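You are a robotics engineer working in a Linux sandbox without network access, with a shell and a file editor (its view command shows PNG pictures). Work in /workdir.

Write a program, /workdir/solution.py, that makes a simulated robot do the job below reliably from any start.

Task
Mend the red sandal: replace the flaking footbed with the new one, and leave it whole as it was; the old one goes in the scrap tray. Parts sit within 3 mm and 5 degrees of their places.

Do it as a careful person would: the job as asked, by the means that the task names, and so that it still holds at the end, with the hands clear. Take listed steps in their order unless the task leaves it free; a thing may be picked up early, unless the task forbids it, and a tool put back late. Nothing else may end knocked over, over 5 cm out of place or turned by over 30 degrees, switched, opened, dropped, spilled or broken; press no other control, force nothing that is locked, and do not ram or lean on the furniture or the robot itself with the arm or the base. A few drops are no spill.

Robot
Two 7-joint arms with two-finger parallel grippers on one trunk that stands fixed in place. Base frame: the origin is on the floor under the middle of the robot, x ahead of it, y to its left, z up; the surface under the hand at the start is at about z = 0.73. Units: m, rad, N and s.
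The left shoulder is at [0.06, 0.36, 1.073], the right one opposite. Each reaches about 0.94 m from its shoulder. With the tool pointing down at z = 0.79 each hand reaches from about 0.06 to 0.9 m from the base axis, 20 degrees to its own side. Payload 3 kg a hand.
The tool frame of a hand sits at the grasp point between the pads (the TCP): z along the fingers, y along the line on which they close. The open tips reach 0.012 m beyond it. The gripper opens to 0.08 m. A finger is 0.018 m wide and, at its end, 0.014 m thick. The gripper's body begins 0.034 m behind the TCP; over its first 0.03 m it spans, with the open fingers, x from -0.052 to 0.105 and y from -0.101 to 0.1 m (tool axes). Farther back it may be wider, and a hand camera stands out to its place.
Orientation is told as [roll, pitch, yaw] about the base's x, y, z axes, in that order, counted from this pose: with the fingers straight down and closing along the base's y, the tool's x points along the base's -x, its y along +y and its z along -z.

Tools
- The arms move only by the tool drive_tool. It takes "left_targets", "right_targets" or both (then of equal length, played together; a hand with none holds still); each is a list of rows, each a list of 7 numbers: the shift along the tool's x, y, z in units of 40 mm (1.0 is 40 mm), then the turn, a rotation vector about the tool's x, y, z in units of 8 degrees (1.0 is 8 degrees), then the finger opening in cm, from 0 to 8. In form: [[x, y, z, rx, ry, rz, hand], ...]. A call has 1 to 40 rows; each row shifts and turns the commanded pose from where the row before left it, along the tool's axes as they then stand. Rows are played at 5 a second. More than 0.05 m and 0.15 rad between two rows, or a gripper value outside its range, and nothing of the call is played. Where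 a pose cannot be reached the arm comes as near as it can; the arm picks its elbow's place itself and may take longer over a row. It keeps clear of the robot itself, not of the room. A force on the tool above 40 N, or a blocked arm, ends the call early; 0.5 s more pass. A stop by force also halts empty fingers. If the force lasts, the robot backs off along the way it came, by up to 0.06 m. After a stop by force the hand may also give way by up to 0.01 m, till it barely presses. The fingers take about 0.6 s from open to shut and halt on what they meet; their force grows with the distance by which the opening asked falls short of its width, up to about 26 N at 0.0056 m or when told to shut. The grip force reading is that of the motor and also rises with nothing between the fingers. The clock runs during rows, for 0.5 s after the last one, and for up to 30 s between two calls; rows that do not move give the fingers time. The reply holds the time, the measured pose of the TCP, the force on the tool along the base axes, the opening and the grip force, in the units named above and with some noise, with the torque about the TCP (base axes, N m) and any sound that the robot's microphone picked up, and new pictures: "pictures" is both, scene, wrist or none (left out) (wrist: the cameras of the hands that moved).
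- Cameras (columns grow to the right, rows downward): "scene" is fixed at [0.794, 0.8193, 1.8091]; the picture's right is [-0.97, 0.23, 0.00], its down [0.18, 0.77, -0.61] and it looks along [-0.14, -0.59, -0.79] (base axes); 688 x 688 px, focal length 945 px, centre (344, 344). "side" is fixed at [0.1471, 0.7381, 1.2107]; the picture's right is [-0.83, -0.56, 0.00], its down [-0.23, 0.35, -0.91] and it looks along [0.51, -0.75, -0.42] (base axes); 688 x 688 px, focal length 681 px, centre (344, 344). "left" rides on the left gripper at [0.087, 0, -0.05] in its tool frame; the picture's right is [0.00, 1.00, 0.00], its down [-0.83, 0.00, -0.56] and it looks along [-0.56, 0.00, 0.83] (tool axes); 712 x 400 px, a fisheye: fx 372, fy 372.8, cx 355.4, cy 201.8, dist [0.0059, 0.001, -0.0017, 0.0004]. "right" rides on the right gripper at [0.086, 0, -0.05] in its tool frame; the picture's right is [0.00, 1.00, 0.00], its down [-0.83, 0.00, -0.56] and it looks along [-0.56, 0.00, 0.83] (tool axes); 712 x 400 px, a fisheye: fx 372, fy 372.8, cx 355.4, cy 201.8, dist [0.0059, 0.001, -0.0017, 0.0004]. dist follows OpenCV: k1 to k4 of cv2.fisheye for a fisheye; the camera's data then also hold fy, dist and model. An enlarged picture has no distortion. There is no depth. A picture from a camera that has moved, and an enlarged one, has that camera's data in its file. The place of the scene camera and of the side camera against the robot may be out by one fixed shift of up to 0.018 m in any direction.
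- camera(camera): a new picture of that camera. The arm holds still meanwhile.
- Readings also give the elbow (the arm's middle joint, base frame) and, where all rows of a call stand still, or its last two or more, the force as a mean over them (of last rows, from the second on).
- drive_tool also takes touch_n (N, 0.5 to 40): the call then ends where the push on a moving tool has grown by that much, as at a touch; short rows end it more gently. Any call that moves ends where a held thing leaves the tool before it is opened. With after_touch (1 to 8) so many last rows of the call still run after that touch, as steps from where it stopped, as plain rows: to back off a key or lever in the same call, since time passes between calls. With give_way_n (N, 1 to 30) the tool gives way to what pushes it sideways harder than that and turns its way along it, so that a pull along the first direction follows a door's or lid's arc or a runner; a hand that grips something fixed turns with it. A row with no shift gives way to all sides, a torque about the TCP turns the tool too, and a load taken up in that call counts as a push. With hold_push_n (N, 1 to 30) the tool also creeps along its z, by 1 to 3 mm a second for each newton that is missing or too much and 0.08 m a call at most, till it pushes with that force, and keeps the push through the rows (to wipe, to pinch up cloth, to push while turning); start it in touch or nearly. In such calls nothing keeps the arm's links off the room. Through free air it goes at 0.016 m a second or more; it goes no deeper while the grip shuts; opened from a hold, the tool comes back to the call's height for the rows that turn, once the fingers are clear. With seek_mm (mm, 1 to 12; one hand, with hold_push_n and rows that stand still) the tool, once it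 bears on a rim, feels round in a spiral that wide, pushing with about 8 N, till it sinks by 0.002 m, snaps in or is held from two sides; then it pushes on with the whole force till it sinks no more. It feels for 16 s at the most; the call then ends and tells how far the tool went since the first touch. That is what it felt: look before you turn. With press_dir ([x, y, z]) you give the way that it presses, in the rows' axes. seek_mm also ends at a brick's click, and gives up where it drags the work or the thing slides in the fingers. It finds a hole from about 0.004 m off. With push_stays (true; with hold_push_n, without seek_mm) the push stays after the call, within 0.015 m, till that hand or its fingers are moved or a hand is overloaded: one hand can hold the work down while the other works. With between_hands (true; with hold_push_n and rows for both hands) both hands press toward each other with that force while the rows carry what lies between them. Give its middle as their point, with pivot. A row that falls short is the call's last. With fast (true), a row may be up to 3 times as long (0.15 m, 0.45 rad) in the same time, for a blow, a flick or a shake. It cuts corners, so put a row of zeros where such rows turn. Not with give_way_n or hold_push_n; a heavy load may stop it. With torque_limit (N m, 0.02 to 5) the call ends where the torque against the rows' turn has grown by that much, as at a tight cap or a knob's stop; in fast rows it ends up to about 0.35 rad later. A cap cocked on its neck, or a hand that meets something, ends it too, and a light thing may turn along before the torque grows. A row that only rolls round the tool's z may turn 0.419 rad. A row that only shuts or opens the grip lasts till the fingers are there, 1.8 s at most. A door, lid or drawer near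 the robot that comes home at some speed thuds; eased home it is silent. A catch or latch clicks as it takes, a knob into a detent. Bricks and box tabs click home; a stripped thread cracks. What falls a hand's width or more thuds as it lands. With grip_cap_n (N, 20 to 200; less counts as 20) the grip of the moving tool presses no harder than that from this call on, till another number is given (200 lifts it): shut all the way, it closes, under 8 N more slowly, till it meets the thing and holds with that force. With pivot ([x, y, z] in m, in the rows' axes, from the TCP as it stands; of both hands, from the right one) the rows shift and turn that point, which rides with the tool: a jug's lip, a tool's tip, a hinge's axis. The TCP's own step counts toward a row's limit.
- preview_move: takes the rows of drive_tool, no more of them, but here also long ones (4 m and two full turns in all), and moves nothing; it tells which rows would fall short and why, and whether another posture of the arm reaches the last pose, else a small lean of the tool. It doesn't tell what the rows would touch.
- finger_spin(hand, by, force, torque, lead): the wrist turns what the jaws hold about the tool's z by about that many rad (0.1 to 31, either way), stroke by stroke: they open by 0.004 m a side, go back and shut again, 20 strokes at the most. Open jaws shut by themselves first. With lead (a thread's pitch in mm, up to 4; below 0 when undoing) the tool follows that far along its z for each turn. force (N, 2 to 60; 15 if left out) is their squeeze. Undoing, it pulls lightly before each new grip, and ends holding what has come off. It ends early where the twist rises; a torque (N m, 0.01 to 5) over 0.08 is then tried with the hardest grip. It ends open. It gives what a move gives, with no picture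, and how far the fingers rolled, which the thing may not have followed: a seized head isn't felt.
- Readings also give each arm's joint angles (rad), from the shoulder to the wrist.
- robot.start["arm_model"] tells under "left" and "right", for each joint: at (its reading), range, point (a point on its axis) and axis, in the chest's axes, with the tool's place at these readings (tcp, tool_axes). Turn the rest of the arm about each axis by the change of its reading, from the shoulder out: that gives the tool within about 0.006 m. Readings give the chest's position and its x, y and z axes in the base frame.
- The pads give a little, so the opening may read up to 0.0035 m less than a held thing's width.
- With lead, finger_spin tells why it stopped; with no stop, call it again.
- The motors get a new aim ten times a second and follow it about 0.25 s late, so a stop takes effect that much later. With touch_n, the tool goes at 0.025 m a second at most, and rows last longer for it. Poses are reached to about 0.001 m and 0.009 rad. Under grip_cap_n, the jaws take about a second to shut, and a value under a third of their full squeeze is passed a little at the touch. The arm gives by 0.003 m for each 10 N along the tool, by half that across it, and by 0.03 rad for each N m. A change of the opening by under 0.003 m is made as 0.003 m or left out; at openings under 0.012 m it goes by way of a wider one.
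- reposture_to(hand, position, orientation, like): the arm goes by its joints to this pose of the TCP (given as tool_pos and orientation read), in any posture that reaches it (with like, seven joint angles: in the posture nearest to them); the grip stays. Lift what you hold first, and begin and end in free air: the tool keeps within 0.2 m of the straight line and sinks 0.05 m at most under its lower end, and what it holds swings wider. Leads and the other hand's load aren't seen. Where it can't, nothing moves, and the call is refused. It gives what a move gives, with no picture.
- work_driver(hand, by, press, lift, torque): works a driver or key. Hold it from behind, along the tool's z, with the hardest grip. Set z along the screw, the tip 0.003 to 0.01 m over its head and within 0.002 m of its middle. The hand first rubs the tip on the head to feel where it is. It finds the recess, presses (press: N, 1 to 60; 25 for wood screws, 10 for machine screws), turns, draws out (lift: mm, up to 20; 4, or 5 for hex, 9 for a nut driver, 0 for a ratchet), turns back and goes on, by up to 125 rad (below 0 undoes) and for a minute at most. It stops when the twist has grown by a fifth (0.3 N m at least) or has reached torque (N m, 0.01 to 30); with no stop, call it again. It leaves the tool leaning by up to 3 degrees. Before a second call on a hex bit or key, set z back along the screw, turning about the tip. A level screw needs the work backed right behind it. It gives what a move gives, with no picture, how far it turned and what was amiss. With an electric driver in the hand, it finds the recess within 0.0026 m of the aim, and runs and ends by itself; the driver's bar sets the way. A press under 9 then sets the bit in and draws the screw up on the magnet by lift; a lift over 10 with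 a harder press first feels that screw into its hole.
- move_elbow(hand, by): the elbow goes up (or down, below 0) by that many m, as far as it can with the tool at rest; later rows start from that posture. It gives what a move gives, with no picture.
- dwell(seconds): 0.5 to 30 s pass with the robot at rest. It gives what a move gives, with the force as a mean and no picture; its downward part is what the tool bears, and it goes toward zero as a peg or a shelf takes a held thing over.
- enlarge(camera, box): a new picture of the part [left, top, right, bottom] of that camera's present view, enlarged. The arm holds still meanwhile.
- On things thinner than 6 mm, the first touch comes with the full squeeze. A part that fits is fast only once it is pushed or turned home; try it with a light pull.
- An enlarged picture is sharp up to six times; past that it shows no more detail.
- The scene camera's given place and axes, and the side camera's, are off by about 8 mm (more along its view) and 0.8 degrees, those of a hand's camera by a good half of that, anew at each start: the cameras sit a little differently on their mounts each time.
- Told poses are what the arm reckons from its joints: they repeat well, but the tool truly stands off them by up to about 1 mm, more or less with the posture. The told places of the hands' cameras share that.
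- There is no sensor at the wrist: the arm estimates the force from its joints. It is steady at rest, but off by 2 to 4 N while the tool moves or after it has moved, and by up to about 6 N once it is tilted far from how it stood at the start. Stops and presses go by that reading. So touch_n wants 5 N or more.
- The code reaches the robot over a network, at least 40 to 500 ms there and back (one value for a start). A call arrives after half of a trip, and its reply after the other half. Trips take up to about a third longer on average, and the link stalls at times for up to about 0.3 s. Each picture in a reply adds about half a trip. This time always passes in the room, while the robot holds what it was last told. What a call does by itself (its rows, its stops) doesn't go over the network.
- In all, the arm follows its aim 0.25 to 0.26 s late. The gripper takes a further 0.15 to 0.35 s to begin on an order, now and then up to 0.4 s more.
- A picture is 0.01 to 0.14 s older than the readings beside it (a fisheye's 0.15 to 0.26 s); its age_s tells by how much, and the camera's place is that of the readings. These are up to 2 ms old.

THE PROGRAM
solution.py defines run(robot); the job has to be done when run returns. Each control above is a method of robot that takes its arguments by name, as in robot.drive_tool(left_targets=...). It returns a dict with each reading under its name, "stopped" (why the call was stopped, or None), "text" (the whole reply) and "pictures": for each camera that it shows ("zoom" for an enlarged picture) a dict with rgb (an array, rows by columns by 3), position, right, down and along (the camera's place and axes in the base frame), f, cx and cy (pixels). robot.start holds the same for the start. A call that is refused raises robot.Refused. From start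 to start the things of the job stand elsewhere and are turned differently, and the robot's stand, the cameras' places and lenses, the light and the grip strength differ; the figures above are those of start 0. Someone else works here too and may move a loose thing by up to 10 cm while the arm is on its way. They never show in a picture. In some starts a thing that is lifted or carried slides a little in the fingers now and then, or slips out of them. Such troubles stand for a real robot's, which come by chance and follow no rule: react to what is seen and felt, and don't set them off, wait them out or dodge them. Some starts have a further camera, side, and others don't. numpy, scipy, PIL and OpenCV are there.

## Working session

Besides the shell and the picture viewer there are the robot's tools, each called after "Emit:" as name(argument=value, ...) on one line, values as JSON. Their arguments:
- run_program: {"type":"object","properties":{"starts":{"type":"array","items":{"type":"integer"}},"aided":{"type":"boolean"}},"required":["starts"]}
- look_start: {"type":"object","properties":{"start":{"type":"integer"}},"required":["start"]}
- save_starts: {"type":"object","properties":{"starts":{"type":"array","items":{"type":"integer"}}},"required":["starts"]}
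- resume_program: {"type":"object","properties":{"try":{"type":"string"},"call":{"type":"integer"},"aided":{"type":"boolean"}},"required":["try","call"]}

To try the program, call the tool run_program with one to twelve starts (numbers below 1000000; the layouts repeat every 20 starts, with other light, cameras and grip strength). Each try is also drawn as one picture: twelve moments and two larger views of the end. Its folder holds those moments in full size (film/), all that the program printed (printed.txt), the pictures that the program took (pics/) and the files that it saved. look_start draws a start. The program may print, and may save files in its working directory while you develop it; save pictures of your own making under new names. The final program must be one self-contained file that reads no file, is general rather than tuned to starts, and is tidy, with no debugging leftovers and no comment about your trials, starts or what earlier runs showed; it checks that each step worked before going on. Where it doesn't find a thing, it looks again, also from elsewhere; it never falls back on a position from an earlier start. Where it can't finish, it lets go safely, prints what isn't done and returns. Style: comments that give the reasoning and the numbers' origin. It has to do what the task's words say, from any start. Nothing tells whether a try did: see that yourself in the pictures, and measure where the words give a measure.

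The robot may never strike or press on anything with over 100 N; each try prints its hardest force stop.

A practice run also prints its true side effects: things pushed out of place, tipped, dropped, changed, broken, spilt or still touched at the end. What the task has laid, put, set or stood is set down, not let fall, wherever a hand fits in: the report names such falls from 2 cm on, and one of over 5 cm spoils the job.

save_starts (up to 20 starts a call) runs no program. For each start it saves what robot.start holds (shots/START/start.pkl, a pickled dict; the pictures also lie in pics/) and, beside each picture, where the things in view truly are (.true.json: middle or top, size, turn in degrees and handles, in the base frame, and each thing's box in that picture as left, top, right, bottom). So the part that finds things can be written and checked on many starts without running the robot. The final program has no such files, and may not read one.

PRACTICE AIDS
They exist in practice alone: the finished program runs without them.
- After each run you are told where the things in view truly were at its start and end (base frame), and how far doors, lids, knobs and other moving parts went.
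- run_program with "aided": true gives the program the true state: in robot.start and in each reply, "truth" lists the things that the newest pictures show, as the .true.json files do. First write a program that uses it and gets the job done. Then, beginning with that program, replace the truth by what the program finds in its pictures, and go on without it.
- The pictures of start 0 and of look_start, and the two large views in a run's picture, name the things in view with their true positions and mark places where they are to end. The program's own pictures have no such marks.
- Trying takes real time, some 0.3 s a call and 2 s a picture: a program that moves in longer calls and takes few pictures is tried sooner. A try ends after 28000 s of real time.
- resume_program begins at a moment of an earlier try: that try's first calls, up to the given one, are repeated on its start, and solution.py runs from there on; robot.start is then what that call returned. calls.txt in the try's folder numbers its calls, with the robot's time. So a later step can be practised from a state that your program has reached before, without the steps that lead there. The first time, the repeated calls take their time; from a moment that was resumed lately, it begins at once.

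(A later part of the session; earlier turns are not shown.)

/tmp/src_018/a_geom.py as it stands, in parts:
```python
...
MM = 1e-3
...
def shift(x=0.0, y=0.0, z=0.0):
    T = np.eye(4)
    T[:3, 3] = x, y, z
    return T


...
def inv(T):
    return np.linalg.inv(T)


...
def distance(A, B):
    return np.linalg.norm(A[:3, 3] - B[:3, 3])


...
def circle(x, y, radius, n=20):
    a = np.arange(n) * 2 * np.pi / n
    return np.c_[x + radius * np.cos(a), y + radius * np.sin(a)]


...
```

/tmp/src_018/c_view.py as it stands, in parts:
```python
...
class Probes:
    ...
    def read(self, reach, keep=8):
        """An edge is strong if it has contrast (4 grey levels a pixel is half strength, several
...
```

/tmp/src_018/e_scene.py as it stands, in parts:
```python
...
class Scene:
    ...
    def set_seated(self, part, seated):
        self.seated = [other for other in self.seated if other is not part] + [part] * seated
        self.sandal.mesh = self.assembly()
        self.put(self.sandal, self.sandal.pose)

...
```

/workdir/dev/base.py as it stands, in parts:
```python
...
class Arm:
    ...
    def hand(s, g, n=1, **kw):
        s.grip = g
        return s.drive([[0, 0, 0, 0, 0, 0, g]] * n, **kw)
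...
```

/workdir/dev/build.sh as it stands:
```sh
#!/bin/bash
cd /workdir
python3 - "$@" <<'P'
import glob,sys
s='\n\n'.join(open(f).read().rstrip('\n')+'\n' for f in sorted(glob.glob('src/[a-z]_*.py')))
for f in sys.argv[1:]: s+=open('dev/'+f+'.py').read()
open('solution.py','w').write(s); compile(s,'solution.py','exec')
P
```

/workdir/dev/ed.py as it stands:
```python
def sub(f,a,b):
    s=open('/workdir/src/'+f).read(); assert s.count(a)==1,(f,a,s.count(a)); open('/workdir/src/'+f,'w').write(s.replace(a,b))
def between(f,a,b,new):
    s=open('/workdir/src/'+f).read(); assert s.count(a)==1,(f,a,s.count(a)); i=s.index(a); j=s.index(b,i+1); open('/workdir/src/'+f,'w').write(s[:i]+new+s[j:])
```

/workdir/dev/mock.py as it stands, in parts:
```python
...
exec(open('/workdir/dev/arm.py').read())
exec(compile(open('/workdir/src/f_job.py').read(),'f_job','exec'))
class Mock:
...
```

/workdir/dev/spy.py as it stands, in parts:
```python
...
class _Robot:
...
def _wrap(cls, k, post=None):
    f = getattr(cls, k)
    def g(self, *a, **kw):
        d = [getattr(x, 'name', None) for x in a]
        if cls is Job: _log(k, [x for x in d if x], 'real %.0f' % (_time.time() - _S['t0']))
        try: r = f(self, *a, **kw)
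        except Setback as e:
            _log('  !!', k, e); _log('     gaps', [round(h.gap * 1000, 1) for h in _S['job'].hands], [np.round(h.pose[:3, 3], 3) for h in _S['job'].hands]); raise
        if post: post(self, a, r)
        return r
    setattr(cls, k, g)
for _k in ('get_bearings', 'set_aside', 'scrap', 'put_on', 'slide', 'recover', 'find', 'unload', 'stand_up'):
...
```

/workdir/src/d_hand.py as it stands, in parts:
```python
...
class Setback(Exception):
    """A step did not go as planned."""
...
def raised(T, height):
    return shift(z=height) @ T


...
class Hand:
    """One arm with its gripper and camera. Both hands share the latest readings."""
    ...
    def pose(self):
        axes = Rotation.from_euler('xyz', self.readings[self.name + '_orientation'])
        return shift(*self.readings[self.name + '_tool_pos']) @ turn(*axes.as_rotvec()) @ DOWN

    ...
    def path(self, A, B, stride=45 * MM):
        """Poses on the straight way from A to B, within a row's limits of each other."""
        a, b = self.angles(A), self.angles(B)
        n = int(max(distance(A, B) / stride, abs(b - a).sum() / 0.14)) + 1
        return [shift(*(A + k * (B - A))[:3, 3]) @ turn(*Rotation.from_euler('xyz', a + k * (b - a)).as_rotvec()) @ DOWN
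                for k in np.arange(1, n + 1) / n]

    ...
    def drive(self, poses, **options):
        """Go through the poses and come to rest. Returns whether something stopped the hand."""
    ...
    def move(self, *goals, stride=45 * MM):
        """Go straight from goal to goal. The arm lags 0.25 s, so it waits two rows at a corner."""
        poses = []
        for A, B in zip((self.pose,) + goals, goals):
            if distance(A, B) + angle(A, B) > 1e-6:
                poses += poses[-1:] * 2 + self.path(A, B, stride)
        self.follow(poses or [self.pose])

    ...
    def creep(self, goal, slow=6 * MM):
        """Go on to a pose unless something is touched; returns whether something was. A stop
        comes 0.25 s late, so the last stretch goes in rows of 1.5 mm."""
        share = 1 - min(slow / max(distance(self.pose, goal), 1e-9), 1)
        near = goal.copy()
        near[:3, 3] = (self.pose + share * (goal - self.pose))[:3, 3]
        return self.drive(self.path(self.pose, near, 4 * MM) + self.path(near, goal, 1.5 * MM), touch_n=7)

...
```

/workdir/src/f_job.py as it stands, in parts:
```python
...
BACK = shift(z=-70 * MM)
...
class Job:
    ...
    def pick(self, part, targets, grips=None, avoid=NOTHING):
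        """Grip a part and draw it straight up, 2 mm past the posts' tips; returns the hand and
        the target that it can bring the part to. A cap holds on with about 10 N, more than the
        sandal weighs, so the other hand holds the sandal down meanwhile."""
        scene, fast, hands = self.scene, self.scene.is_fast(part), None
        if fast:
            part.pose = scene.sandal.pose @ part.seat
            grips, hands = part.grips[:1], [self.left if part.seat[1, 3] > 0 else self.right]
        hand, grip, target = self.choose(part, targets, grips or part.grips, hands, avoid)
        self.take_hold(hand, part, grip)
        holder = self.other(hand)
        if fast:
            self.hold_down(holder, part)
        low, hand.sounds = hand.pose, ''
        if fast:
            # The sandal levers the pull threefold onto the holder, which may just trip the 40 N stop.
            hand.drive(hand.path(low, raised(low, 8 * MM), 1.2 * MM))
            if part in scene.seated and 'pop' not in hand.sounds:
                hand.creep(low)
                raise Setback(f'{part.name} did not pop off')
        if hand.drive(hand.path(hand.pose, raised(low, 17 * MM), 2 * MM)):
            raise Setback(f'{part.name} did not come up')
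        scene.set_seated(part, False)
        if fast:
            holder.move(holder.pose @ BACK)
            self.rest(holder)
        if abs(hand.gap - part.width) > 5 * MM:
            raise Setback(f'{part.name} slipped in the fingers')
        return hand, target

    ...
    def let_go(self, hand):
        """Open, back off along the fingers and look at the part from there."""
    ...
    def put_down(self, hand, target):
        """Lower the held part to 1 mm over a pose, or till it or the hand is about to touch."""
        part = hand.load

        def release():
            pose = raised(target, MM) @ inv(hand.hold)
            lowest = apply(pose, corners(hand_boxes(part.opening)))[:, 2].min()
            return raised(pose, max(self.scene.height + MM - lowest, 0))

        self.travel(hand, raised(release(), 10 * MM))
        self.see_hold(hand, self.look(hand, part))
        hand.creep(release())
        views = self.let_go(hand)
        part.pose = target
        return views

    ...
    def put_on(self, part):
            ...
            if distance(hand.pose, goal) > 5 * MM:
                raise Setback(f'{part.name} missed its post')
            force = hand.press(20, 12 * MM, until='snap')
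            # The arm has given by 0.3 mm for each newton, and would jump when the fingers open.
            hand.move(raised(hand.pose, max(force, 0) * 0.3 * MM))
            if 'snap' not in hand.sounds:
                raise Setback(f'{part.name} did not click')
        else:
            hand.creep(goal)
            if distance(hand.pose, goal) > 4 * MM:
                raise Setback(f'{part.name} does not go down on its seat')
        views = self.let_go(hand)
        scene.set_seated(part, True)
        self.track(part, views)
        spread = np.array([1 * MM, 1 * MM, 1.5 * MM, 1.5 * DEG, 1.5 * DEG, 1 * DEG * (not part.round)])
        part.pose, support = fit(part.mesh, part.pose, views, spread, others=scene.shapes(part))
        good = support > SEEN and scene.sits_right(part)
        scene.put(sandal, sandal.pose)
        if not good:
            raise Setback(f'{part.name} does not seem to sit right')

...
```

Emit:
resume_program(try="020_start2", call=68)

```text
start 2: the program ran to its end; ended at 140 s after 3 calls; force stops 1, the hardest at 40 N; side effects: rs toe strap is still touched; rs cap3 is still touched; picture: runs/022_start2/film.png
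truly, at the start (base frame, m): red sandal sole middle [0.614, 0.106, 0.747], turned -121.0 degrees; new footbed middle [0.672, 0.34, 0.748], turned 0.0 degrees; heel pad middle [0.661, 0.184, 0.757], turned -121.0 degrees; toe strap middle [0.586, 0.059, 0.775], turned -121.0 degrees; ankle strap middle [0.654, 0.173, 0.786], turned -121.0 degrees; brass cap middle [0.536, 0.089, 0.763], turned -121.0 degrees; brass cap middle [0.636, 0.029, 0.763], turned -121.0 degrees; brass cap middle [0.603, 0.183, 0.763], turned -121.0 degrees; brass cap middle [0.687, 0.133, 0.763], turned -121.0 degrees; flaking footbed middle [0.614, 0.106, 0.751], turned -121.0 degrees; scrap tray top [0.581, -0.23, 0.734], turned -78.0 degrees; scrap tray middle [0.581, -0.23, 0.745], turned -78.0 degrees; leaflet middle [0.909, 0.026, 0.863], turned -94.0 degrees
truly, at the end (base frame, m): red sandal sole middle [0.5, 0.002, 0.747], turned -2.0 degrees; new footbed middle [0.672, 0.34, 0.748], turned 0.0 degrees; heel pad middle [0.409, 0.006, 0.757], turned -10.0 degrees; toe strap middle [0.555, 0.0, 0.775], turned -1.0 degrees; ankle strap middle [0.422, 0.005, 0.786], turned -2.0 degrees; brass cap middle [0.553, -0.058, 0.763], turned -2.0 degrees; brass cap middle [0.556, 0.058, 0.763], turned -2.0 degrees; brass cap middle [0.438, -0.045, 0.763], turned -2.0 degrees; brass cap middle [0.442, 0.054, 0.78], turned -2.0 degrees; flaking footbed middle [0.499, 0.002, 0.751], turned -2.0 degrees; scrap tray middle [0.581, -0.23, 0.745], turned -78.0 degrees; leaflet middle [0.909, 0.026, 0.863], turned -94.0 degrees
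start [0.4417, 0.0568, 0.7898] [0.2, 1.6, 1.3] [0.5471, 0.0083, 0.8098] [-0.8, -1.0, 11.4] [0.04, -0.06, 0.01] 0.0 19.5 [0.024, 0.663, 0.621, 2.114, 0.862, 0.213, -1.883] None []
back [0.4418, 0.0567, 0.7896] [0.8, 2.0, 2.0] [0.5468, 0.0075, 0.8101] [1.6, 0.8, 1.0] [0.01, 0.06, 0.0] 0.0058 3.3 [0.024, 0.66, 0.62, 2.117, 0.862, 0.215, -1.88] stopped in row 2 (right hand): the force on the tool passed its limit at 40 N (the readings are from after the stop); the commanded pose is now the measured one ['stopped in row 2 (right hand): the force on the tool passed its limit at 40 N (the readings are from after the stop); the commanded pose is now the measured one']
```

```bash
cd /workdir; python3 - <<'E'
from PIL import Image
import glob
fs=sorted(glob.glob('/workdir/runs/022_start2/pics/*.png'))[-2:]
ims=[Image.open(f).convert('RGB') for f in fs]
m=Image.new('RGB',(1424,400))
for i,im in enumerate(ims): m.paste(im,(712*(i%2),400*(i//2)))
m.save('/tmp/m.png')
E
cat > dev/x2.py <<'E'

def run(robot):
    rd = dict(robot.start); L, R = Hand(robot, rd, 'left'), Hand(robot, rd, 'right'); L.opening = R.opening = 0
    def st(tag):
        print(tag, rd['clock'], rd['right_tool_pos'], rd['right_ft_force'], rd['right_moment'], R.gap, rd['right_gripper_force'], rd['stopped'], [l for l in rd['text'].split('\n') if not l.startswith(('left_', 'right_', 'chest', 'clock', 'stops so', 'left joints', 'right joints'))])
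    st('start')
    R.drive(R.path(R.pose, raised(R.pose, 6 * MM), 2 * MM)); st('up')
    R.drive(R.path(R.pose, R.pose @ BACK)); st('back')
E
dev/build.sh x2
```

```text
(no output)
```

View /tmp/m.png

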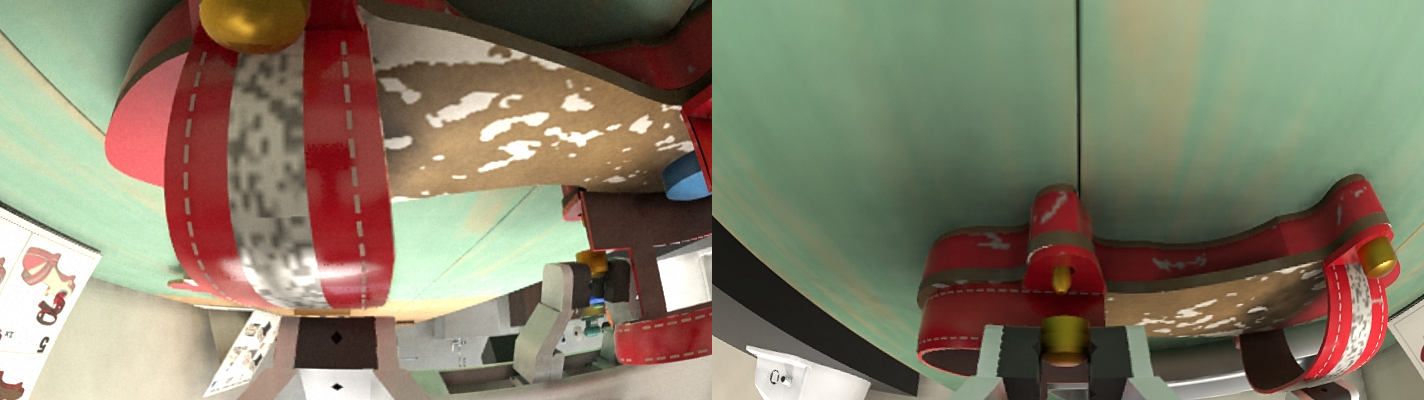

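Emit:
resume_program(try="020_start2", call=68)

```text
start 2: the program ran to its end; ended at 142 s after 2 calls; force stops 0; side effects: rs cap3 is still touched; picture: runs/023_start2/film.png
truly, at the start (base frame, m): red sandal sole middle [0.614, 0.106, 0.747], turned -121.0 degrees; new footbed middle [0.672, 0.34, 0.748], turned 0.0 degrees; heel pad middle [0.661, 0.184, 0.757], turned -121.0 degrees; toe strap middle [0.586, 0.059, 0.775], turned -121.0 degrees; ankle strap middle [0.654, 0.173, 0.786], turned -121.0 degrees; brass cap middle [0.536, 0.089, 0.763], turned -121.0 degrees; brass cap middle [0.636, 0.029, 0.763], turned -121.0 degrees; brass cap middle [0.603, 0.183, 0.763], turned -121.0 degrees; brass cap middle [0.687, 0.133, 0.763], turned -121.0 degrees; flaking footbed middle [0.614, 0.106, 0.751], turned -121.0 degrees; scrap tray top [0.581, -0.23, 0.734], turned -78.0 degrees; scrap tray middle [0.581, -0.23, 0.745], turned -78.0 degrees; leaflet middle [0.909, 0.026, 0.863], turned -94.0 degrees
truly, at the end (base frame, m): red sandal sole middle [0.5, 0.002, 0.747], turned -2.0 degrees; new footbed middle [0.672, 0.34, 0.748], turned 0.0 degrees; heel pad middle [0.409, 0.006, 0.757], turned -10.0 degrees; toe strap middle [0.555, 0.0, 0.775], turned -1.0 degrees; ankle strap middle [0.422, 0.005, 0.786], turned -2.0 degrees; brass cap middle [0.553, -0.058, 0.763], turned -2.0 degrees; brass cap middle [0.556, 0.058, 0.763], turned -2.0 degrees; brass cap middle [0.438, -0.045, 0.763], turned -2.0 degrees; brass cap middle [0.442, 0.054, 0.78], turned -2.0 degrees; flaking footbed middle [0.499, 0.002, 0.751], turned -2.0 degrees; scrap tray top [0.581, -0.23, 0.734], turned -78.0 degrees; scrap tray middle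 [0.581, -0.23, 0.745], turned -78.0 degrees; leaflet middle [0.909, 0.026, 0.863], turned -94.0 degrees
start 138.2 [0.5471, 0.0083, 0.8098] [-0.8, -1.0, 11.4] [0.04, -0.06, 0.01] 0.0 19.5 None []
up 140.1 [0.547, 0.0086, 0.8119] [0.8, 0.2, 1.9] [0.08, -0.19, -0.02] 0.0 18.9 None []
back 141.5 [0.5452, -0.0313, 0.8696] [2.2, 2.4, 1.6] [-0.12, 0.11, 0.03] 0.0 19.1 None []
```

```bash
cd /workdir; cat > /tmp/e.py <<'E'
exec(open('/workdir/dev/ed.py').read())
sub('f_job.py','''            holder.move(holder.pose @ BACK)
''','''            holder.move(raised(holder.pose, 6 * MM), stride=2 * MM)
            holder.move(holder.pose @ BACK)
''')
sub('f_job.py','''            hand.creep(goal)
            if distance(hand.pose, goal) > 4 * MM:
                raise Setback(f'{part.name} does not go down on its seat')
''','''            # The holes have 0.7 mm of play. If one catches on a post's tip, feel around for it.
            for aim in [goal] + [shift(*offset) @ goal for offset in circle(0, 0, MM, 4)]:
                if distance(hand.pose, goal) > 4 * MM and hand.gap > part.width / 2:
                    hand.creep(shift(*aim[:2, 3], hand.pose[2, 3] + 4 * MM * (aim is not goal)) @ inv(shift(*aim[:3, 3])) @ aim)
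                    hand.creep(aim)
            if distance(hand.pose, goal) > 4 * MM:
                raise Setback(f'{part.name} does not go down on its seat')
''')
between('f_job.py',"            # The holes have 0.7 mm","        views = self.let_go(hand)\n        scene.set_seated(part, True)",'''            hand.creep(goal)
            # The holes have 0.7 mm of play. If one catches on a post's tip, feel around for it.
            for offset in circle(0, 0, MM, 4):
                if distance(hand.pose, goal) > 4 * MM and hand.gap > part.width / 2:
                    aim = shift(*offset) @ goal
                    hand.move(raised(aim, hand.pose[2, 3] - goal[2, 3] + 4 * MM), stride=2 * MM)
                    hand.creep(aim)
            if distance(hand.pose, goal) > 4 * MM:
                raise Setback(f'{part.name} does not go down on its seat')
''')
s=open('/workdir/dev/spy.py').read().replace("    setattr(cls, k, g)","    g.__name__ = k; setattr(cls, k, g)"); open('/workdir/dev/spy.py','w').write(s)
E
python3 /tmp/e.py; sed -n '/def put_on/,/does not seem/p' src/f_job.py; python3 dev/mkfault.py /tmp/plan1; dev/build.sh spy fault; python3 dev/mock.py 0 | cut -c1-100
```

```text
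    def put_on(self, part):
        """Lower a part onto its posts, or the pad into its hole; press a cap till it clicks."""
        scene, sandal = self.scene, self.scene.sandal
        if part in scene.seated:
            return
        turns = sorted(wrap(np.arange(part.symmetry) * 2 * np.pi / part.symmetry), key=abs) if part.round else [0]
        hand, target = self.pick(part, [sandal.pose @ part.seat @ turn(z=a) for a in turns])
        place = inv(sandal.pose) @ target
        self.hover(hand, sandal, place)
        goal = sandal.pose @ place @ inv(hand.hold)
        if part in scene.caps:
            hand.sounds = ''
            hand.creep(raised(goal, 2.5 * MM))
            if distance(hand.pose, goal) > 5 * MM:
                raise Setback(f'{part.name} missed its post')
            force = hand.press(20, 12 * MM, until='snap')
            # The arm has given by 0.3 mm for each newton, and would jump when the fingers open.
            hand.move(raised(hand.pose, max(force, 0) * 0.3 * MM))
            if 'snap' not in hand.sounds:
                raise Setback(f'{part.name} did not click')
        else:
            hand.creep(goal)
            # The holes have 0.7 mm of play. If one catches on a post's tip, feel around for it.
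            for offset in circle(0, 0, MM, 4):
                if distance(hand.pose, goal) > 4 * MM and hand.gap > part.width / 2:
                    aim = shift(*offset) @ goal
                    hand.move(raised(aim, hand.pose[2, 3] - goal[2, 3] + 4 * MM), stride=2 * MM)
                    hand.creep(aim)
            if distance(hand.pose, goal) > 4 * MM:
                raise Setback(f'{part.name} does not go down on its seat')
        views = self.let_go(hand)
        scene.set_seated(part, True)
        self.track(part, views)
        spread = np.array([1 * MM, 1 * MM, 1.5 * MM, 1.5 * DEG, 1.5 * DEG, 1 * DEG * (not part.round)])
        part.pose, support = fit(part.mesh, part.pose, views, spread, others=scene.shapes(part))
        good = support > SEEN and scene.sits_right(part)
        scene.put(sandal, sandal.pose)
        if not good:
            raise Setback(f'{part.name} does not seem to sit right')
Done.
0 240 drives 28s tray y -0.20 [(np.float64(-0.364), [0.57, -0.34, 1.01]), (np.float64(-0.363), [0.57
```

Emit:
run_program(starts=[0,1,2,3,4,5,6,7,8,9,10,11], aided=true)

```text
start 0: the program ran to its end; ended at 1127 s after 654 calls; force stops 0; side effects: none; picture: runs/024_start0/film.png
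truly, at the start (base frame, m): red sandal sole middle [0.611, 0.072, 0.747], turned -92.0 degrees; new footbed middle [0.622, 0.34, 0.748], turned 0.0 degrees; heel pad middle [0.613, 0.162, 0.757], turned -92.0 degrees; toe strap middle [0.609, 0.017, 0.775], turned -92.0 degrees; ankle strap middle [0.613, 0.15, 0.786], turned -92.0 degrees; brass cap middle [0.551, 0.019, 0.763], turned -92.0 degrees; brass cap middle [0.667, 0.015, 0.763], turned -92.0 degrees; brass cap middle [0.563, 0.133, 0.763], turned -92.0 degrees; brass cap middle [0.661, 0.13, 0.763], turned -92.0 degrees; flaking footbed middle [0.611, 0.072, 0.751], turned -92.0 degrees; scrap tray top [0.584, -0.197, 0.734], turned -95.0 degrees; scrap tray middle [0.584, -0.197, 0.745], turned -95.0 degrees
truly, at the end (base frame, m): red sandal sole middle [0.608, 0.073, 0.747], turned -90.0 degrees; new footbed middle [0.608, 0.074, 0.751], turned -90.0 degrees; heel pad middle [0.607, 0.163, 0.757], turned -91.0 degrees; toe strap middle [0.608, 0.018, 0.775], turned -91.0 degrees; ankle strap middle [0.607, 0.151, 0.786], turned -89.0 degrees; brass cap middle [0.549, 0.018, 0.763], turned -79.0 degrees; brass cap middle [0.665, 0.018, 0.763], turned -91.0 degrees; brass cap middle [0.559, 0.133, 0.763], turned -74.0 degrees; brass cap middle [0.657, 0.133, 0.763], turned -88.0 degrees; flaking footbed middle [0.583, -0.196, 0.736], turned -4.0 degrees; scrap tray top [0.584, -0.197, 0.734], turned -95.0 degrees; scrap tray middle [0.584, -0.197, 0.745], turned -95.0 degrees; leaflet middle [0.879, 0.112, 0.863], turned -88.0 degrees
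Setback: induced slip.
Setback: induced slip.
Setback: no grip on the right front cap serves.
Setback: no grip on the right front cap serves.
Setback: no grip on the right front cap serves.
Setback: no grip on the right front cap serves.
Done.

start 1: the program crashed; ended at 521 s after 312 calls; force stops 0; side effects: none; picture: runs/024_start1/film.png
truly, at the start (base frame, m): red sandal sole middle [0.614, -0.073, 0.747], turned -103.0 degrees; new footbed middle [0.672, 0.19, 0.748], turned 0.0 degrees; heel pad middle [0.634, 0.015, 0.757], turned -103.0 degrees; toe strap middle [0.602, -0.126, 0.775], turned -103.0 degrees; ankle strap middle [0.631, 0.003, 0.786], turned -103.0 degrees; brass cap middle [0.545, -0.113, 0.763], turned -103.0 degrees; brass cap middle [0.658, -0.139, 0.763], turned -103.0 degrees; brass cap middle [0.58, -0.003, 0.763], turned -103.0 degrees; brass cap middle [0.675, -0.025, 0.763], turned -103.0 degrees; flaking footbed middle [0.614, -0.073, 0.751], turned -103.0 degrees; scrap tray top [0.641, -0.385, 0.734], turned -103.0 degrees; scrap tray middle [0.641, -0.385, 0.745], turned -103.0 degrees
truly, at the end (base frame, m): red sandal sole middle [0.511, 0.0, 0.747], turned -1.0 degrees; new footbed middle [0.672, 0.19, 0.748], turned 0.0 degrees; heel pad middle [0.339, -0.045, 0.737], turned -4.0 degrees; toe strap middle [0.714, -0.046, 0.751], turned -1.0 degrees; ankle strap middle [0.324, 0.105, 0.762], turned -1.0 degrees; brass cap middle [0.535, -0.105, 0.736], turned -1.0 degrees; brass cap middle [0.565, 0.106, 0.736], turned -1.0 degrees; brass cap middle [0.4, -0.075, 0.736], turned -1.0 degrees; brass cap middle [0.4, 0.076, 0.736], turned -1.0 degrees; flaking footbed middle [0.511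, 0.0, 0.751], turned -1.0 degrees; scrap tray top [0.641, -0.385, 0.734], turned -103.0 degrees; scrap tray middle [0.641, -0.385, 0.745], turned -103.0 degrees; leaflet middle [0.94, -0.093, 0.863], turned -91.0 degrees
Setback: induced slip.
Setback: the fingers missed the old footbed.
Traceback (most recent call last):
  File "solution.py", line 1725, in run
    r = _Robot(robot); _run(r)
                       ~~~~^^^
  File "solution.py", line 1628, in run
    Job(robot).mend()
    ~~~~~~~~~~~~~~~^^
  File "solution.py", line 1621, in mend
    while steps and self.insist(*steps[0][1:]):
                    ~~~~~~~~~~~^^^^^^^^^^^^^^^
  File "solution.py", line 1741, in _in
    return _ins(self, action, thing)
  File "solution.py", line 1599, in insist
    self.recover(thing)
    ~~~~~~~~~~~~^^^^^^^
  File "solution.py", line 1699, in g
    try: r = f(self, *a, **kw)
             ~^^^^^^^^^^^^^^^^
  File "solution.py", line 1586, in recover
    self.find(thing)
    ~~~~~~~~~^^^^^^^
  File "solution.py", line 1699, in g
    try: r = f(self, *a, **kw)
             ~^^^^^^^^^^^^^^^^
  File "solution.py", line 1556, in find
    scene.set_seated(thing, scene.sits_right(thing) and (clicked or thing not in scene.caps))
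    ~~~~~~~~~~~~~~~~^^^^^^^^^^^^^^^^^^^^^^^^^^^^^^^^^^^^^^^^^^^^^^^^^^^^^^^^^^^^^^^^^^^^^^^^^
  File "solution.py", line 981, in set_seated
    self.seated = [other for other in self.seated if other is not part] + [part] * seated
                                                                          ~~~~~~~^~~~~~~~
TypeError: can't multiply sequence by non-int of type 'numpy.bool'

start 2: the program ran to its end; ended at 835 s after 457 calls; force stops 1, the hardest at 40 N; side effects: none; picture: runs/024_start2/film.png
truly, at the start (base frame, m): red sandal sole middle [0.614, 0.106, 0.747], turned -121.0 degrees; new footbed middle [0.672, 0.34, 0.748], turned 0.0 degrees; heel pad middle [0.661, 0.184, 0.757], turned -121.0 degrees; toe strap middle [0.586, 0.059, 0.775], turned -121.0 degrees; ankle strap middle [0.654, 0.173, 0.786], turned -121.0 degrees; brass cap middle [0.536, 0.089, 0.763], turned -121.0 degrees; brass cap middle [0.636, 0.029, 0.763], turned -121.0 degrees; brass cap middle [0.603, 0.183, 0.763], turned -121.0 degrees; brass cap middle [0.687, 0.133, 0.763], turned -121.0 degrees; flaking footbed middle [0.614, 0.106, 0.751], turned -121.0 degrees; scrap tray top [0.581, -0.23, 0.734], turned -78.0 degrees; scrap tray middle [0.581, -0.23, 0.745], turned -78.0 degrees; leaflet middle [0.909, 0.026, 0.863], turned -94.0 degrees
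truly, at the end (base frame, m): red sandal sole middle [0.499, 0.003, 0.747], turned -2.0 degrees; new footbed middle [0.5, 0.003, 0.751], turned -2.0 degrees; heel pad middle [0.411, 0.006, 0.757], turned -12.0 degrees; toe strap middle [0.768, 0.02, 0.751], turned -5.0 degrees; ankle strap middle [0.326, 0.091, 0.762], turned -2.0 degrees; brass cap middle [0.61, -0.077, 0.736], turned 91.0 degrees; brass cap middle [0.52, 0.091, 0.736], turned -2.0 degrees; brass cap middle [0.4, -0.091, 0.736], turned -2.0 degrees; brass cap middle [0.476, 0.092, 0.736], turned -2.0 degrees; flaking footbed middle [0.579, -0.231, 0.736], turned 12.0 degrees; scrap tray top [0.581, -0.23, 0.734], turned -78.0 degrees; scrap tray middle [0.581, -0.23, 0.745], turned -78.0 degrees
Setback: induced slip.
Setback: the fingers missed the toe strap.
Setback: no grip on the toe strap serves.
Setback: no grip on the toe strap serves.
Setback: no grip on the toe strap serves.
Setback: no grip on the toe strap serves.
Setback: no grip on the toe strap serves.
Not done: put on the toe strap, put on the ankle strap, put on the right front cap, put on the right rear cap, put on the left front cap, put on the left rear cap, put back the sandal

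start 3: the program ran to its end; ended at 994 s after 541 calls; force stops 0; side effects: none; picture: runs/024_start3/film.png
truly, at the start (base frame, m): red sandal sole middle [0.671, 0.091, 0.747], turned -90.0 degrees; new footbed middle [0.672, 0.34, 0.748], turned 0.0 degrees; heel pad middle [0.671, 0.182, 0.757], turned -90.0 degrees; toe strap middle [0.671, 0.037, 0.775], turned -90.0 degrees; ankle strap middle [0.671, 0.169, 0.786], turned -90.0 degrees; brass cap middle [0.613, 0.036, 0.763], turned -90.0 degrees; brass cap middle [0.729, 0.037, 0.763], turned -90.0 degrees; brass cap middle [0.622, 0.151, 0.763], turned -90.0 degrees; brass cap middle [0.72, 0.152, 0.763], turned -90.0 degrees; flaking footbed middle [0.671, 0.092, 0.751], turned -90.0 degrees; scrap tray top [0.665, -0.249, 0.734], turned -79.0 degrees; scrap tray middle [0.665, -0.249, 0.745], turned -79.0 degrees
truly, at the end (base frame, m): red sandal sole middle [0.499, 0.001, 0.747], turned -1.0 degrees; new footbed middle [0.499, 0.002, 0.751], turned -1.0 degrees; heel pad middle [0.4, -0.003, 0.761], turned -159.0 degrees; toe strap middle [0.715, 0.015, 0.751], turned -1.0 degrees; ankle strap middle [0.325, 0.09, 0.762], turned -1.0 degrees; brass cap middle [0.595, -0.09, 0.736], turned 89.0 degrees; brass cap middle [0.52, 0.089, 0.736], turned -1.0 degrees; brass cap middle [0.401, -0.075, 0.736], turned -1.0 degrees; brass cap middle [0.475, 0.09, 0.736], turned -1.0 degrees; flaking footbed middle [0.665, -0.249, 0.736], turned 12.0 degrees; scrap tray top [0.665, -0.249, 0.734], turned -79.0 degrees; scrap tray middle [0.665, -0.249, 0.745], turned -79.0 degrees
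Setback: induced slip.
Setback: induced slip.
Setback: the heel pad is not to be found.
Setback: the heel pad is not to be found.
Setback: the heel pad is not to be found.
Setback: the heel pad is not to be found.
Setback: the heel pad is not to be found.
Not done: put on the heel pad, put on the toe strap, put on the ankle strap, put on the right front cap, put on the right rear cap, put on the left front cap, put on the left rear cap, put back the sandal

start 4: the program ran to its end; ended at 632 s after 400 calls; force stops 0; side effects: none; picture: runs/024_start4/film.png
truly, at the start (base frame, m): red sandal sole middle [0.548, -0.086, 0.747], turned -63.0 degrees; new footbed middle [0.622, 0.24, 0.748], turned 0.0 degrees; heel pad middle [0.507, -0.006, 0.757], turned -63.0 degrees; toe strap middle [0.573, -0.135, 0.775], turned -63.0 degrees; ankle strap middle [0.513, -0.016, 0.786], turned -63.0 degrees; brass cap middle [0.521, -0.161, 0.763], turned -63.0 degrees; brass cap middle [0.625, -0.108, 0.763], turned -63.0 degrees; brass cap middle [0.477, -0.054, 0.763], turned -63.0 degrees; brass cap middle [0.564, -0.01, 0.763], turned -63.0 degrees; flaking footbed middle [0.548, -0.086, 0.751], turned -63.0 degrees; scrap tray top [0.673, -0.357, 0.734], turned -87.0 degrees; leaflet middle [0.87, 0.044, 0.863], turned -89.0 degrees; scrap tray middle [0.673, -0.357, 0.745], turned -87.0 degrees
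truly, at the end (base frame, m): red sandal sole middle [0.499, 0.0, 0.747], turned 0.0 degrees; new footbed middle [0.536, 0.148, 0.732], turned 0.0 degrees; heel pad middle [0.339, 0.075, 0.737], turned -3.0 degrees; toe strap middle [0.685, 0.001, 0.751], turned 0.0 degrees; ankle strap middle [0.311, -0.044, 0.762], turned 0.0 degrees; brass cap middle [0.551, -0.105, 0.736], turned 1.0 degrees; brass cap middle [0.52, 0.09, 0.736], turned 89.0 degrees; brass cap middle [0.4, -0.076, 0.736], turned 1.0 degrees; brass cap middle [0.4, 0.076, 0.736], turned 1.0 degrees; flaking footbed middle [0.67, -0.357, 0.736], turned 3.0 degrees; scrap tray top [0.673, -0.357, 0.734], turned -87.0 degrees; scrap tray middle [0.673, -0.357, 0.745], turned -87.0 degrees
Setback: induced slip.
Setback: induced slip.
Setback: no grip on the new footbed serves.
Setback: no grip on the new footbed serves.
Setback: no grip on the new footbed serves.
Setback: no grip on the new footbed serves.
Setback: no grip on the new footbed serves.
Not done: put on the new footbed, put on the heel pad, put on the toe strap, put on the ankle strap, put on the right front cap, put on the right rear cap, put on the left front cap, put on the left rear cap, put back the sandal

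start 5: the program ran to its end; ended at 769 s after 532 calls; force stops 0; side effects: none; picture: runs/024_start5/film.png
truly, at the start (base frame, m): red sandal sole middle [0.688, -0.039, 0.747], turned -55.0 degrees; new footbed middle [0.822, 0.29, 0.748], turned 0.0 degrees; heel pad middle [0.636, 0.035, 0.757], turned -55.0 degrees; toe strap middle [0.719, -0.084, 0.775], turned -55.0 degrees; ankle strap middle [0.643, 0.025, 0.786], turned -55.0 degrees; brass cap middle [0.671, -0.117, 0.763], turned -55.0 degrees; brass cap middle [0.767, -0.051, 0.763], turned -55.0 degrees; brass cap middle [0.613, -0.017, 0.763], turned -55.0 degrees; brass cap middle [0.694, 0.039, 0.763], turned -55.0 degrees; flaking footbed middle [0.688, -0.039, 0.751], turned -55.0 degrees; scrap tray top [0.813, -0.316, 0.734], turned -97.0 degrees; scrap tray middle [0.813, -0.316, 0.745], turned -97.0 degrees
truly, at the end (base frame, m): red sandal sole middle [0.686, -0.04, 0.747], turned -54.0 degrees; new footbed middle [0.686, -0.04, 0.751], turned -54.0 degrees; heel pad middle [0.633, 0.032, 0.757], turned -54.0 degrees; toe strap middle [0.718, -0.085, 0.775], turned -55.0 degrees; ankle strap middle [0.64, 0.022, 0.786], turned -54.0 degrees; brass cap middle [0.671, -0.119, 0.763], turned -54.0 degrees; brass cap middle [0.765, -0.051, 0.763], turned -54.0 degrees; brass cap middle [0.611, -0.02, 0.763], turned -54.0 degrees; brass cap middle [0.691, 0.037, 0.763], turned -54.0 degrees; flaking footbed middle [0.812, -0.316, 0.736], turned -6.0 degrees; scrap tray top [0.813, -0.316, 0.734], turned -97.0 degrees; scrap tray middle [0.813, -0.316, 0.745], turned -97.0 degrees
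Setback: induced slip.
Setback: induced slip.
Done.

start 6: the program ran to its end; ended at 645 s after 400 calls; force stops 0; side effects: none; picture: runs/024_start6/film.png
truly, at the start (base frame, m): red sandal sole middle [0.502, 0.025, 0.747], turned -95.0 degrees; new footbed middle [0.622, 0.34, 0.748], turned 0.0 degrees; heel pad middle [0.51, 0.114, 0.757], turned -95.0 degrees; toe strap middle [0.498, -0.03, 0.775], turned -95.0 degrees; ankle strap middle [0.509, 0.102, 0.786], turned -95.0 degrees; brass cap middle [0.44, -0.025, 0.763], turned -95.0 degrees; brass cap middle [0.556, -0.035, 0.763], turned -95.0 degrees; brass cap middle [0.459, 0.089, 0.763], turned -95.0 degrees; brass cap middle [0.556, 0.08, 0.763], turned -95.0 degrees; flaking footbed middle [0.502, 0.025, 0.751], turned -95.0 degrees; scrap tray top [0.613, -0.249, 0.734], turned -101.0 degrees; scrap tray middle [0.613, -0.249, 0.745], turned -101.0 degrees; leaflet middle [0.875, 0.112, 0.863], turned -85.0 degrees
truly, at the end (base frame, m): red sandal sole middle [0.5, 0.001, 0.747], turned -2.0 degrees; new footbed middle [0.619, 0.338, 0.748], turned 12.0 degrees; heel pad middle [0.368, 0.076, 0.737], turned -6.0 degrees; toe strap middle [0.7, -0.001, 0.751], turned -2.0 degrees; ankle strap middle [0.31, -0.03, 0.762], turned -1.0 degrees; brass cap middle [0.596, -0.09, 0.736], turned 89.0 degrees; brass cap middle [0.549, 0.106, 0.736], turned -1.0 degrees; brass cap middle [0.399, -0.076, 0.736], turned -1.0 degrees; brass cap middle [0.474, 0.09, 0.736], turned -1.0 degrees; flaking footbed middle [0.615, -0.249, 0.736], turned -10.0 degrees; scrap tray top [0.613, -0.249, 0.734], turned -101.0 degrees; scrap tray middle [0.613, -0.249, 0.745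], turned -101.0 degrees; leaflet middle [0.875, 0.112, 0.863], turned -85.0 degrees
Setback: the sandal is not where it was.
Setback: the scrap tray is not where it was.
Setback: the left hand fell short.
Setback: the old footbed is not to be found.
Setback: the left hand finds no clear way.
Setback: the left hand finds no clear way.
Setback: the left hand finds no clear way.
Not done: throw out the old footbed, put on the new footbed, put on the heel pad, put on the toe strap, put on the ankle strap, put on the right front cap, put on the right rear cap, put on the left front cap, put on the left rear cap, put back the sandal

start 7: the program ran to its end; ended at 829 s after 569 calls; force stops 0; side effects: none; picture: runs/024_start7/film.png
truly, at the start (base frame, m): red sandal sole middle [0.545, -0.096, 0.747], turned -127.0 degrees; new footbed middle [0.622, 0.19, 0.748], turned 0.0 degrees; heel pad middle [0.599, -0.024, 0.757], turned -127.0 degrees; toe strap middle [0.511, -0.14, 0.775], turned -127.0 degrees; ankle strap middle [0.592, -0.034, 0.786], turned -127.0 degrees; brass cap middle [0.465, -0.105, 0.763], turned -127.0 degrees; brass cap middle [0.558, -0.175, 0.763], turned -127.0 degrees; brass cap middle [0.542, -0.019, 0.763], turned -127.0 degrees; brass cap middle [0.62, -0.078, 0.763], turned -127.0 degrees; flaking footbed middle [0.545, -0.096, 0.751], turned -127.0 degrees; scrap tray top [0.564, -0.371, 0.734], turned -86.0 degrees; scrap tray middle [0.564, -0.371, 0.745], turned -86.0 degrees
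truly, at the end (base frame, m): red sandal sole middle [0.544, -0.096, 0.747], turned -125.0 degrees; new footbed middle [0.544, -0.095, 0.751], turned -126.0 degrees; heel pad middle [0.595, -0.022, 0.757], turned -123.0 degrees; toe strap middle [0.512, -0.14, 0.775], turned -126.0 degrees; ankle strap middle [0.589, -0.032, 0.786], turned -125.0 degrees; brass cap middle [0.465, -0.107, 0.763], turned -125.0 degrees; brass cap middle [0.56, -0.174, 0.763], turned -126.0 degrees; brass cap middle [0.539, -0.019, 0.763], turned -126.0 degrees; brass cap middle [0.619, -0.075, 0.763], turned -125.0 degrees; flaking footbed middle [0.562, -0.369, 0.736], turned 3.0 degrees; scrap tray top [0.564, -0.371, 0.734], turned -86.0 degrees; scrap tray middle [0.564, -0.371, 0.745], turned -86.0 degrees
Setback: no grip on the new footbed serves.
Setback: the heel pad is not where it was.
Setback: the sandal is not where it was.
Done.

start 8: the program ran to its end; ended at 536 s after 330 calls; force stops 0; side effects: none; picture: runs/024_start8/film.png
truly, at the start (base frame, m): red sandal sole middle [0.443, 0.11, 0.747], turned -47.0 degrees; new footbed middle [0.622, 0.34, 0.748], turned 0.0 degrees; heel pad middle [0.381, 0.175, 0.757], turned -47.0 degrees; toe strap middle [0.481, 0.07, 0.775], turned -47.0 degrees; ankle strap middle [0.39, 0.167, 0.786], turned -47.0 degrees; brass cap middle [0.439, 0.03, 0.763], turned -47.0 degrees; brass cap middle [0.523, 0.11, 0.763], turned -47.0 degrees; brass cap middle [0.366, 0.12, 0.763], turned -47.0 degrees; brass cap middle [0.438, 0.187, 0.763], turned -47.0 degrees; flaking footbed middle [0.443, 0.11, 0.751], turned -47.0 degrees; scrap tray top [0.535, -0.226, 0.734], turned -73.0 degrees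; scrap tray middle [0.535, -0.226, 0.745], turned -73.0 degrees
truly, at the end (base frame, m): red sandal sole middle [0.501, 0.012, 0.747], turned -1.0 degrees; new footbed middle [0.622, 0.34, 0.748], turned 0.0 degrees; heel pad middle [0.411, 0.015, 0.757], turned -4.0 degrees; toe strap middle [0.556, 0.011, 0.775], turned -1.0 degrees; ankle strap middle [0.423, 0.014, 0.786], turned -1.0 degrees; brass cap middle [0.555, -0.047, 0.763], turned -1.0 degrees; brass cap middle [0.55, 0.122, 0.736], turned -1.0 degrees; brass cap middle [0.46, -0.057, 0.736], turned 64.0 degrees; brass cap middle [0.4, 0.091, 0.736], turned 0.0 degrees; flaking footbed middle [0.501, 0.013, 0.751], turned -1.0 degrees; scrap tray top [0.535, -0.226, 0.734], turned -73.0 degrees; scrap tray middle [0.535, -0.226, 0.745], turned -73.0 degrees; leaflet middle [0.889, 0.199, 0.863], turned -93.0 degrees
Setback: induced slip.
Setback: induced slip.
Setback: no grip on the right rear cap serves.
Setback: no grip on the right rear cap serves.
Setback: no grip on the right rear cap serves.
Setback: no grip on the right rear cap serves.
Setback: the right rear cap is not to be found.
Not done: take off the right rear cap, take off the right front cap, take off the ankle strap, take off the toe strap, take off the heel pad, throw out the old footbed, put on the new footbed, put on the heel pad, put on the toe strap, put on the ankle strap, put on the right front cap, put on the right rear cap, put on the left front cap, put on the left rear cap, put back the sandal

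start 9: the program ran to its end; ended at 1007 s after 607 calls; force stops 1, the hardest at 40 N; side effects: none; picture: runs/024_start9/film.png
truly, at the start (base frame, m): red sandal sole middle [0.554, 0.012, 0.747], turned -55.0 degrees; new footbed middle [0.672, 0.24, 0.748], turned 0.0 degrees; heel pad middle [0.502, 0.086, 0.757], turned -55.0 degrees; toe strap middle [0.586, -0.032, 0.775], turned -55.0 degrees; ankle strap middle [0.509, 0.076, 0.786], turned -55.0 degrees; brass cap middle [0.538, -0.066, 0.763], turned -55.0 degrees; brass cap middle [0.633, 0.001, 0.763], turned -55.0 degrees; brass cap middle [0.479, 0.033, 0.763], turned -55.0 degrees; brass cap middle [0.559, 0.09, 0.763], turned -55.0 degrees; flaking footbed middle [0.554, 0.012, 0.751], turned -55.0 degrees; scrap tray top [0.614, -0.335, 0.734], turned -103.0 degrees; scrap tray middle [0.614, -0.335, 0.745], turned -103.0 degrees; leaflet middle [0.931, 0.035, 0.863], turned -92.0 degrees
truly, at the end (base frame, m): red sandal sole middle [0.499, 0.001, 0.747], turned -1.0 degrees; new footbed middle [0.499, 0.001, 0.751], turned -1.0 degrees; heel pad middle [0.409, 0.003, 0.757], turned -3.0 degrees; toe strap middle [0.554, -0.001, 0.775], turned -1.0 degrees; ankle strap middle [0.421, 0.003, 0.786], turned -1.0 degrees; brass cap middle [0.553, -0.059, 0.763], turned -1.0 degrees; brass cap middle [0.521, 0.09, 0.736], turned -1.0 degrees; brass cap middle [0.476, -0.077, 0.737], turned -90.0 degrees; brass cap middle [0.475, 0.091, 0.736], turned -1.0 degrees; flaking footbed middle [0.612, -0.332, 0.736], turned -13.0 degrees; scrap tray top [0.614, -0.335, 0.734], turned -103.0 degrees; scrap tray middle [0.614, -0.335, 0.745], turned -103.0 degrees
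Setback: induced slip.
Setback: no grip on the right rear cap serves.
Setback: no grip on the right rear cap serves.
Setback: no grip on the right rear cap serves.
Setback: no grip on the right rear cap serves.
Setback: the right rear cap missed its post.
Not done: put on the right rear cap, put on the left front cap, put on the left rear cap, put back the sandal

start 10: the program ran to its end; ended at 837 s after 386 calls; force stops 0; side effects: none; picture: runs/024_start10/film.png
truly, at the start (base frame, m): red sandal sole middle [0.505, 0.047, 0.747], turned -112.0 degrees; new footbed middle [0.622, 0.34, 0.748], turned 0.0 degrees; heel pad middle [0.539, 0.13, 0.757], turned -112.0 degrees; toe strap middle [0.485, -0.004, 0.775], turned -112.0 degrees; ankle strap middle [0.534, 0.119, 0.786], turned -112.0 degrees; brass cap middle [0.431, 0.018, 0.763], turned -112.0 degrees; brass cap middle [0.539, -0.026, 0.763], turned -112.0 degrees; brass cap middle [0.482, 0.121, 0.763], turned -112.0 degrees; brass cap middle [0.573, 0.084, 0.763], turned -112.0 degrees; flaking footbed middle [0.505, 0.047, 0.751], turned -112.0 degrees; scrap tray top [0.618, -0.223, 0.734], turned -95.0 degrees; scrap tray middle [0.618, -0.223, 0.745], turned -95.0 degrees; leaflet middle [0.878, 0.132, 0.863], turned -90.0 degrees
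truly, at the end (base frame, m): red sandal sole middle [0.501, 0.012, 0.747], turned -2.0 degrees; new footbed middle [0.622, 0.34, 0.748], turned 0.0 degrees; heel pad middle [0.411, 0.016, 0.757], turned -7.0 degrees; toe strap middle [0.556, 0.01, 0.775], turned -2.0 degrees; ankle strap middle [0.388, -0.003, 0.776], turned -11.0 degrees; brass cap middle [0.594, -0.074, 0.736], turned 88.0 degrees; brass cap middle [0.595, 0.104, 0.736], turned -20.0 degrees; brass cap middle [0.415, -0.076, 0.736], turned -2.0 degrees; brass cap middle [0.415, 0.105, 0.736], turned -2.0 degrees; flaking footbed middle [0.5, 0.012, 0.751], turned -2.0 degrees; scrap tray top [0.618, -0.223, 0.734], turned -95.0 degrees; scrap tray middle [0.618, -0.223, 0.745], turned -95.0 degrees; leaflet middle [0.878, 0.132, 0.863], turned -90.0 degrees
Setback: induced slip.
Setback: the ankle strap is not to be found.
Setback: the ankle strap is not to be found.
Setback: the ankle strap is not to be found.
Setback: the ankle strap is not to be found.
Setback: the ankle strap is not to be found.
Not done: take off the ankle strap, take off the toe strap, take off the heel pad, throw out the old footbed, put on the new footbed, put on the heel pad, put on the toe strap, put on the ankle strap, put on the right front cap, put on the right rear cap, put on the left front cap, put on the left rear cap, put back the sandal

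start 11: the program ran to its end; ended at 882 s after 542 calls; force stops 0; side effects: none; picture: runs/024_start11/film.png
truly, at the start (base frame, m): red sandal sole middle [0.474, -0.029, 0.747], turned -140.0 degrees; new footbed middle [0.622, 0.29, 0.748], turned 0.0 degrees; heel pad middle [0.543, 0.029, 0.757], turned -140.0 degrees; toe strap middle [0.432, -0.064, 0.775], turned -140.0 degrees; ankle strap middle [0.534, 0.022, 0.786], turned -140.0 degrees; brass cap middle [0.395, -0.019, 0.763], turned -140.0 degrees; brass cap middle [0.469, -0.108, 0.763], turned -140.0 degrees; brass cap middle [0.489, 0.048, 0.763], turned -140.0 degrees; brass cap middle [0.552, -0.027, 0.763], turned -140.0 degrees; flaking footbed middle [0.474, -0.028, 0.751], turned -140.0 degrees; scrap tray top [0.58, -0.314, 0.734], turned -89.0 degrees; scrap tray middle [0.58, -0.314, 0.745], turned -89.0 degrees; leaflet middle [0.874, 0.085, 0.863], turned -93.0 degrees
truly, at the end (base frame, m): red sandal sole middle [0.471, -0.026, 0.747], turned -139.0 degrees; new footbed middle [0.472, -0.026, 0.751], turned -139.0 degrees; heel pad middle [0.538, 0.034, 0.757], turned -140.0 degrees; toe strap middle [0.43, -0.063, 0.775], turned -139.0 degrees; ankle strap middle [0.529, 0.026, 0.786], turned -138.0 degrees; brass cap middle [0.392, -0.019, 0.763], turned -138.0 degrees; brass cap middle [0.469, -0.106, 0.763], turned -139.0 degrees; brass cap middle [0.484, 0.05, 0.763], turned -155.0 degrees; brass cap middle [0.549, -0.023, 0.763], turned -139.0 degrees; flaking footbed middle [0.579, -0.314, 0.736], turned 1.0 degrees; scrap tray top [0.58, -0.314, 0.734], turned -89.0 degrees; scrap tray middle [0.58, -0.314, 0.745], turned -89.0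 degrees; leaflet middle [0.874, 0.085, 0.863], turned -93.0 degrees
Setback: induced slip.
Setback: induced slip.
Done.
```

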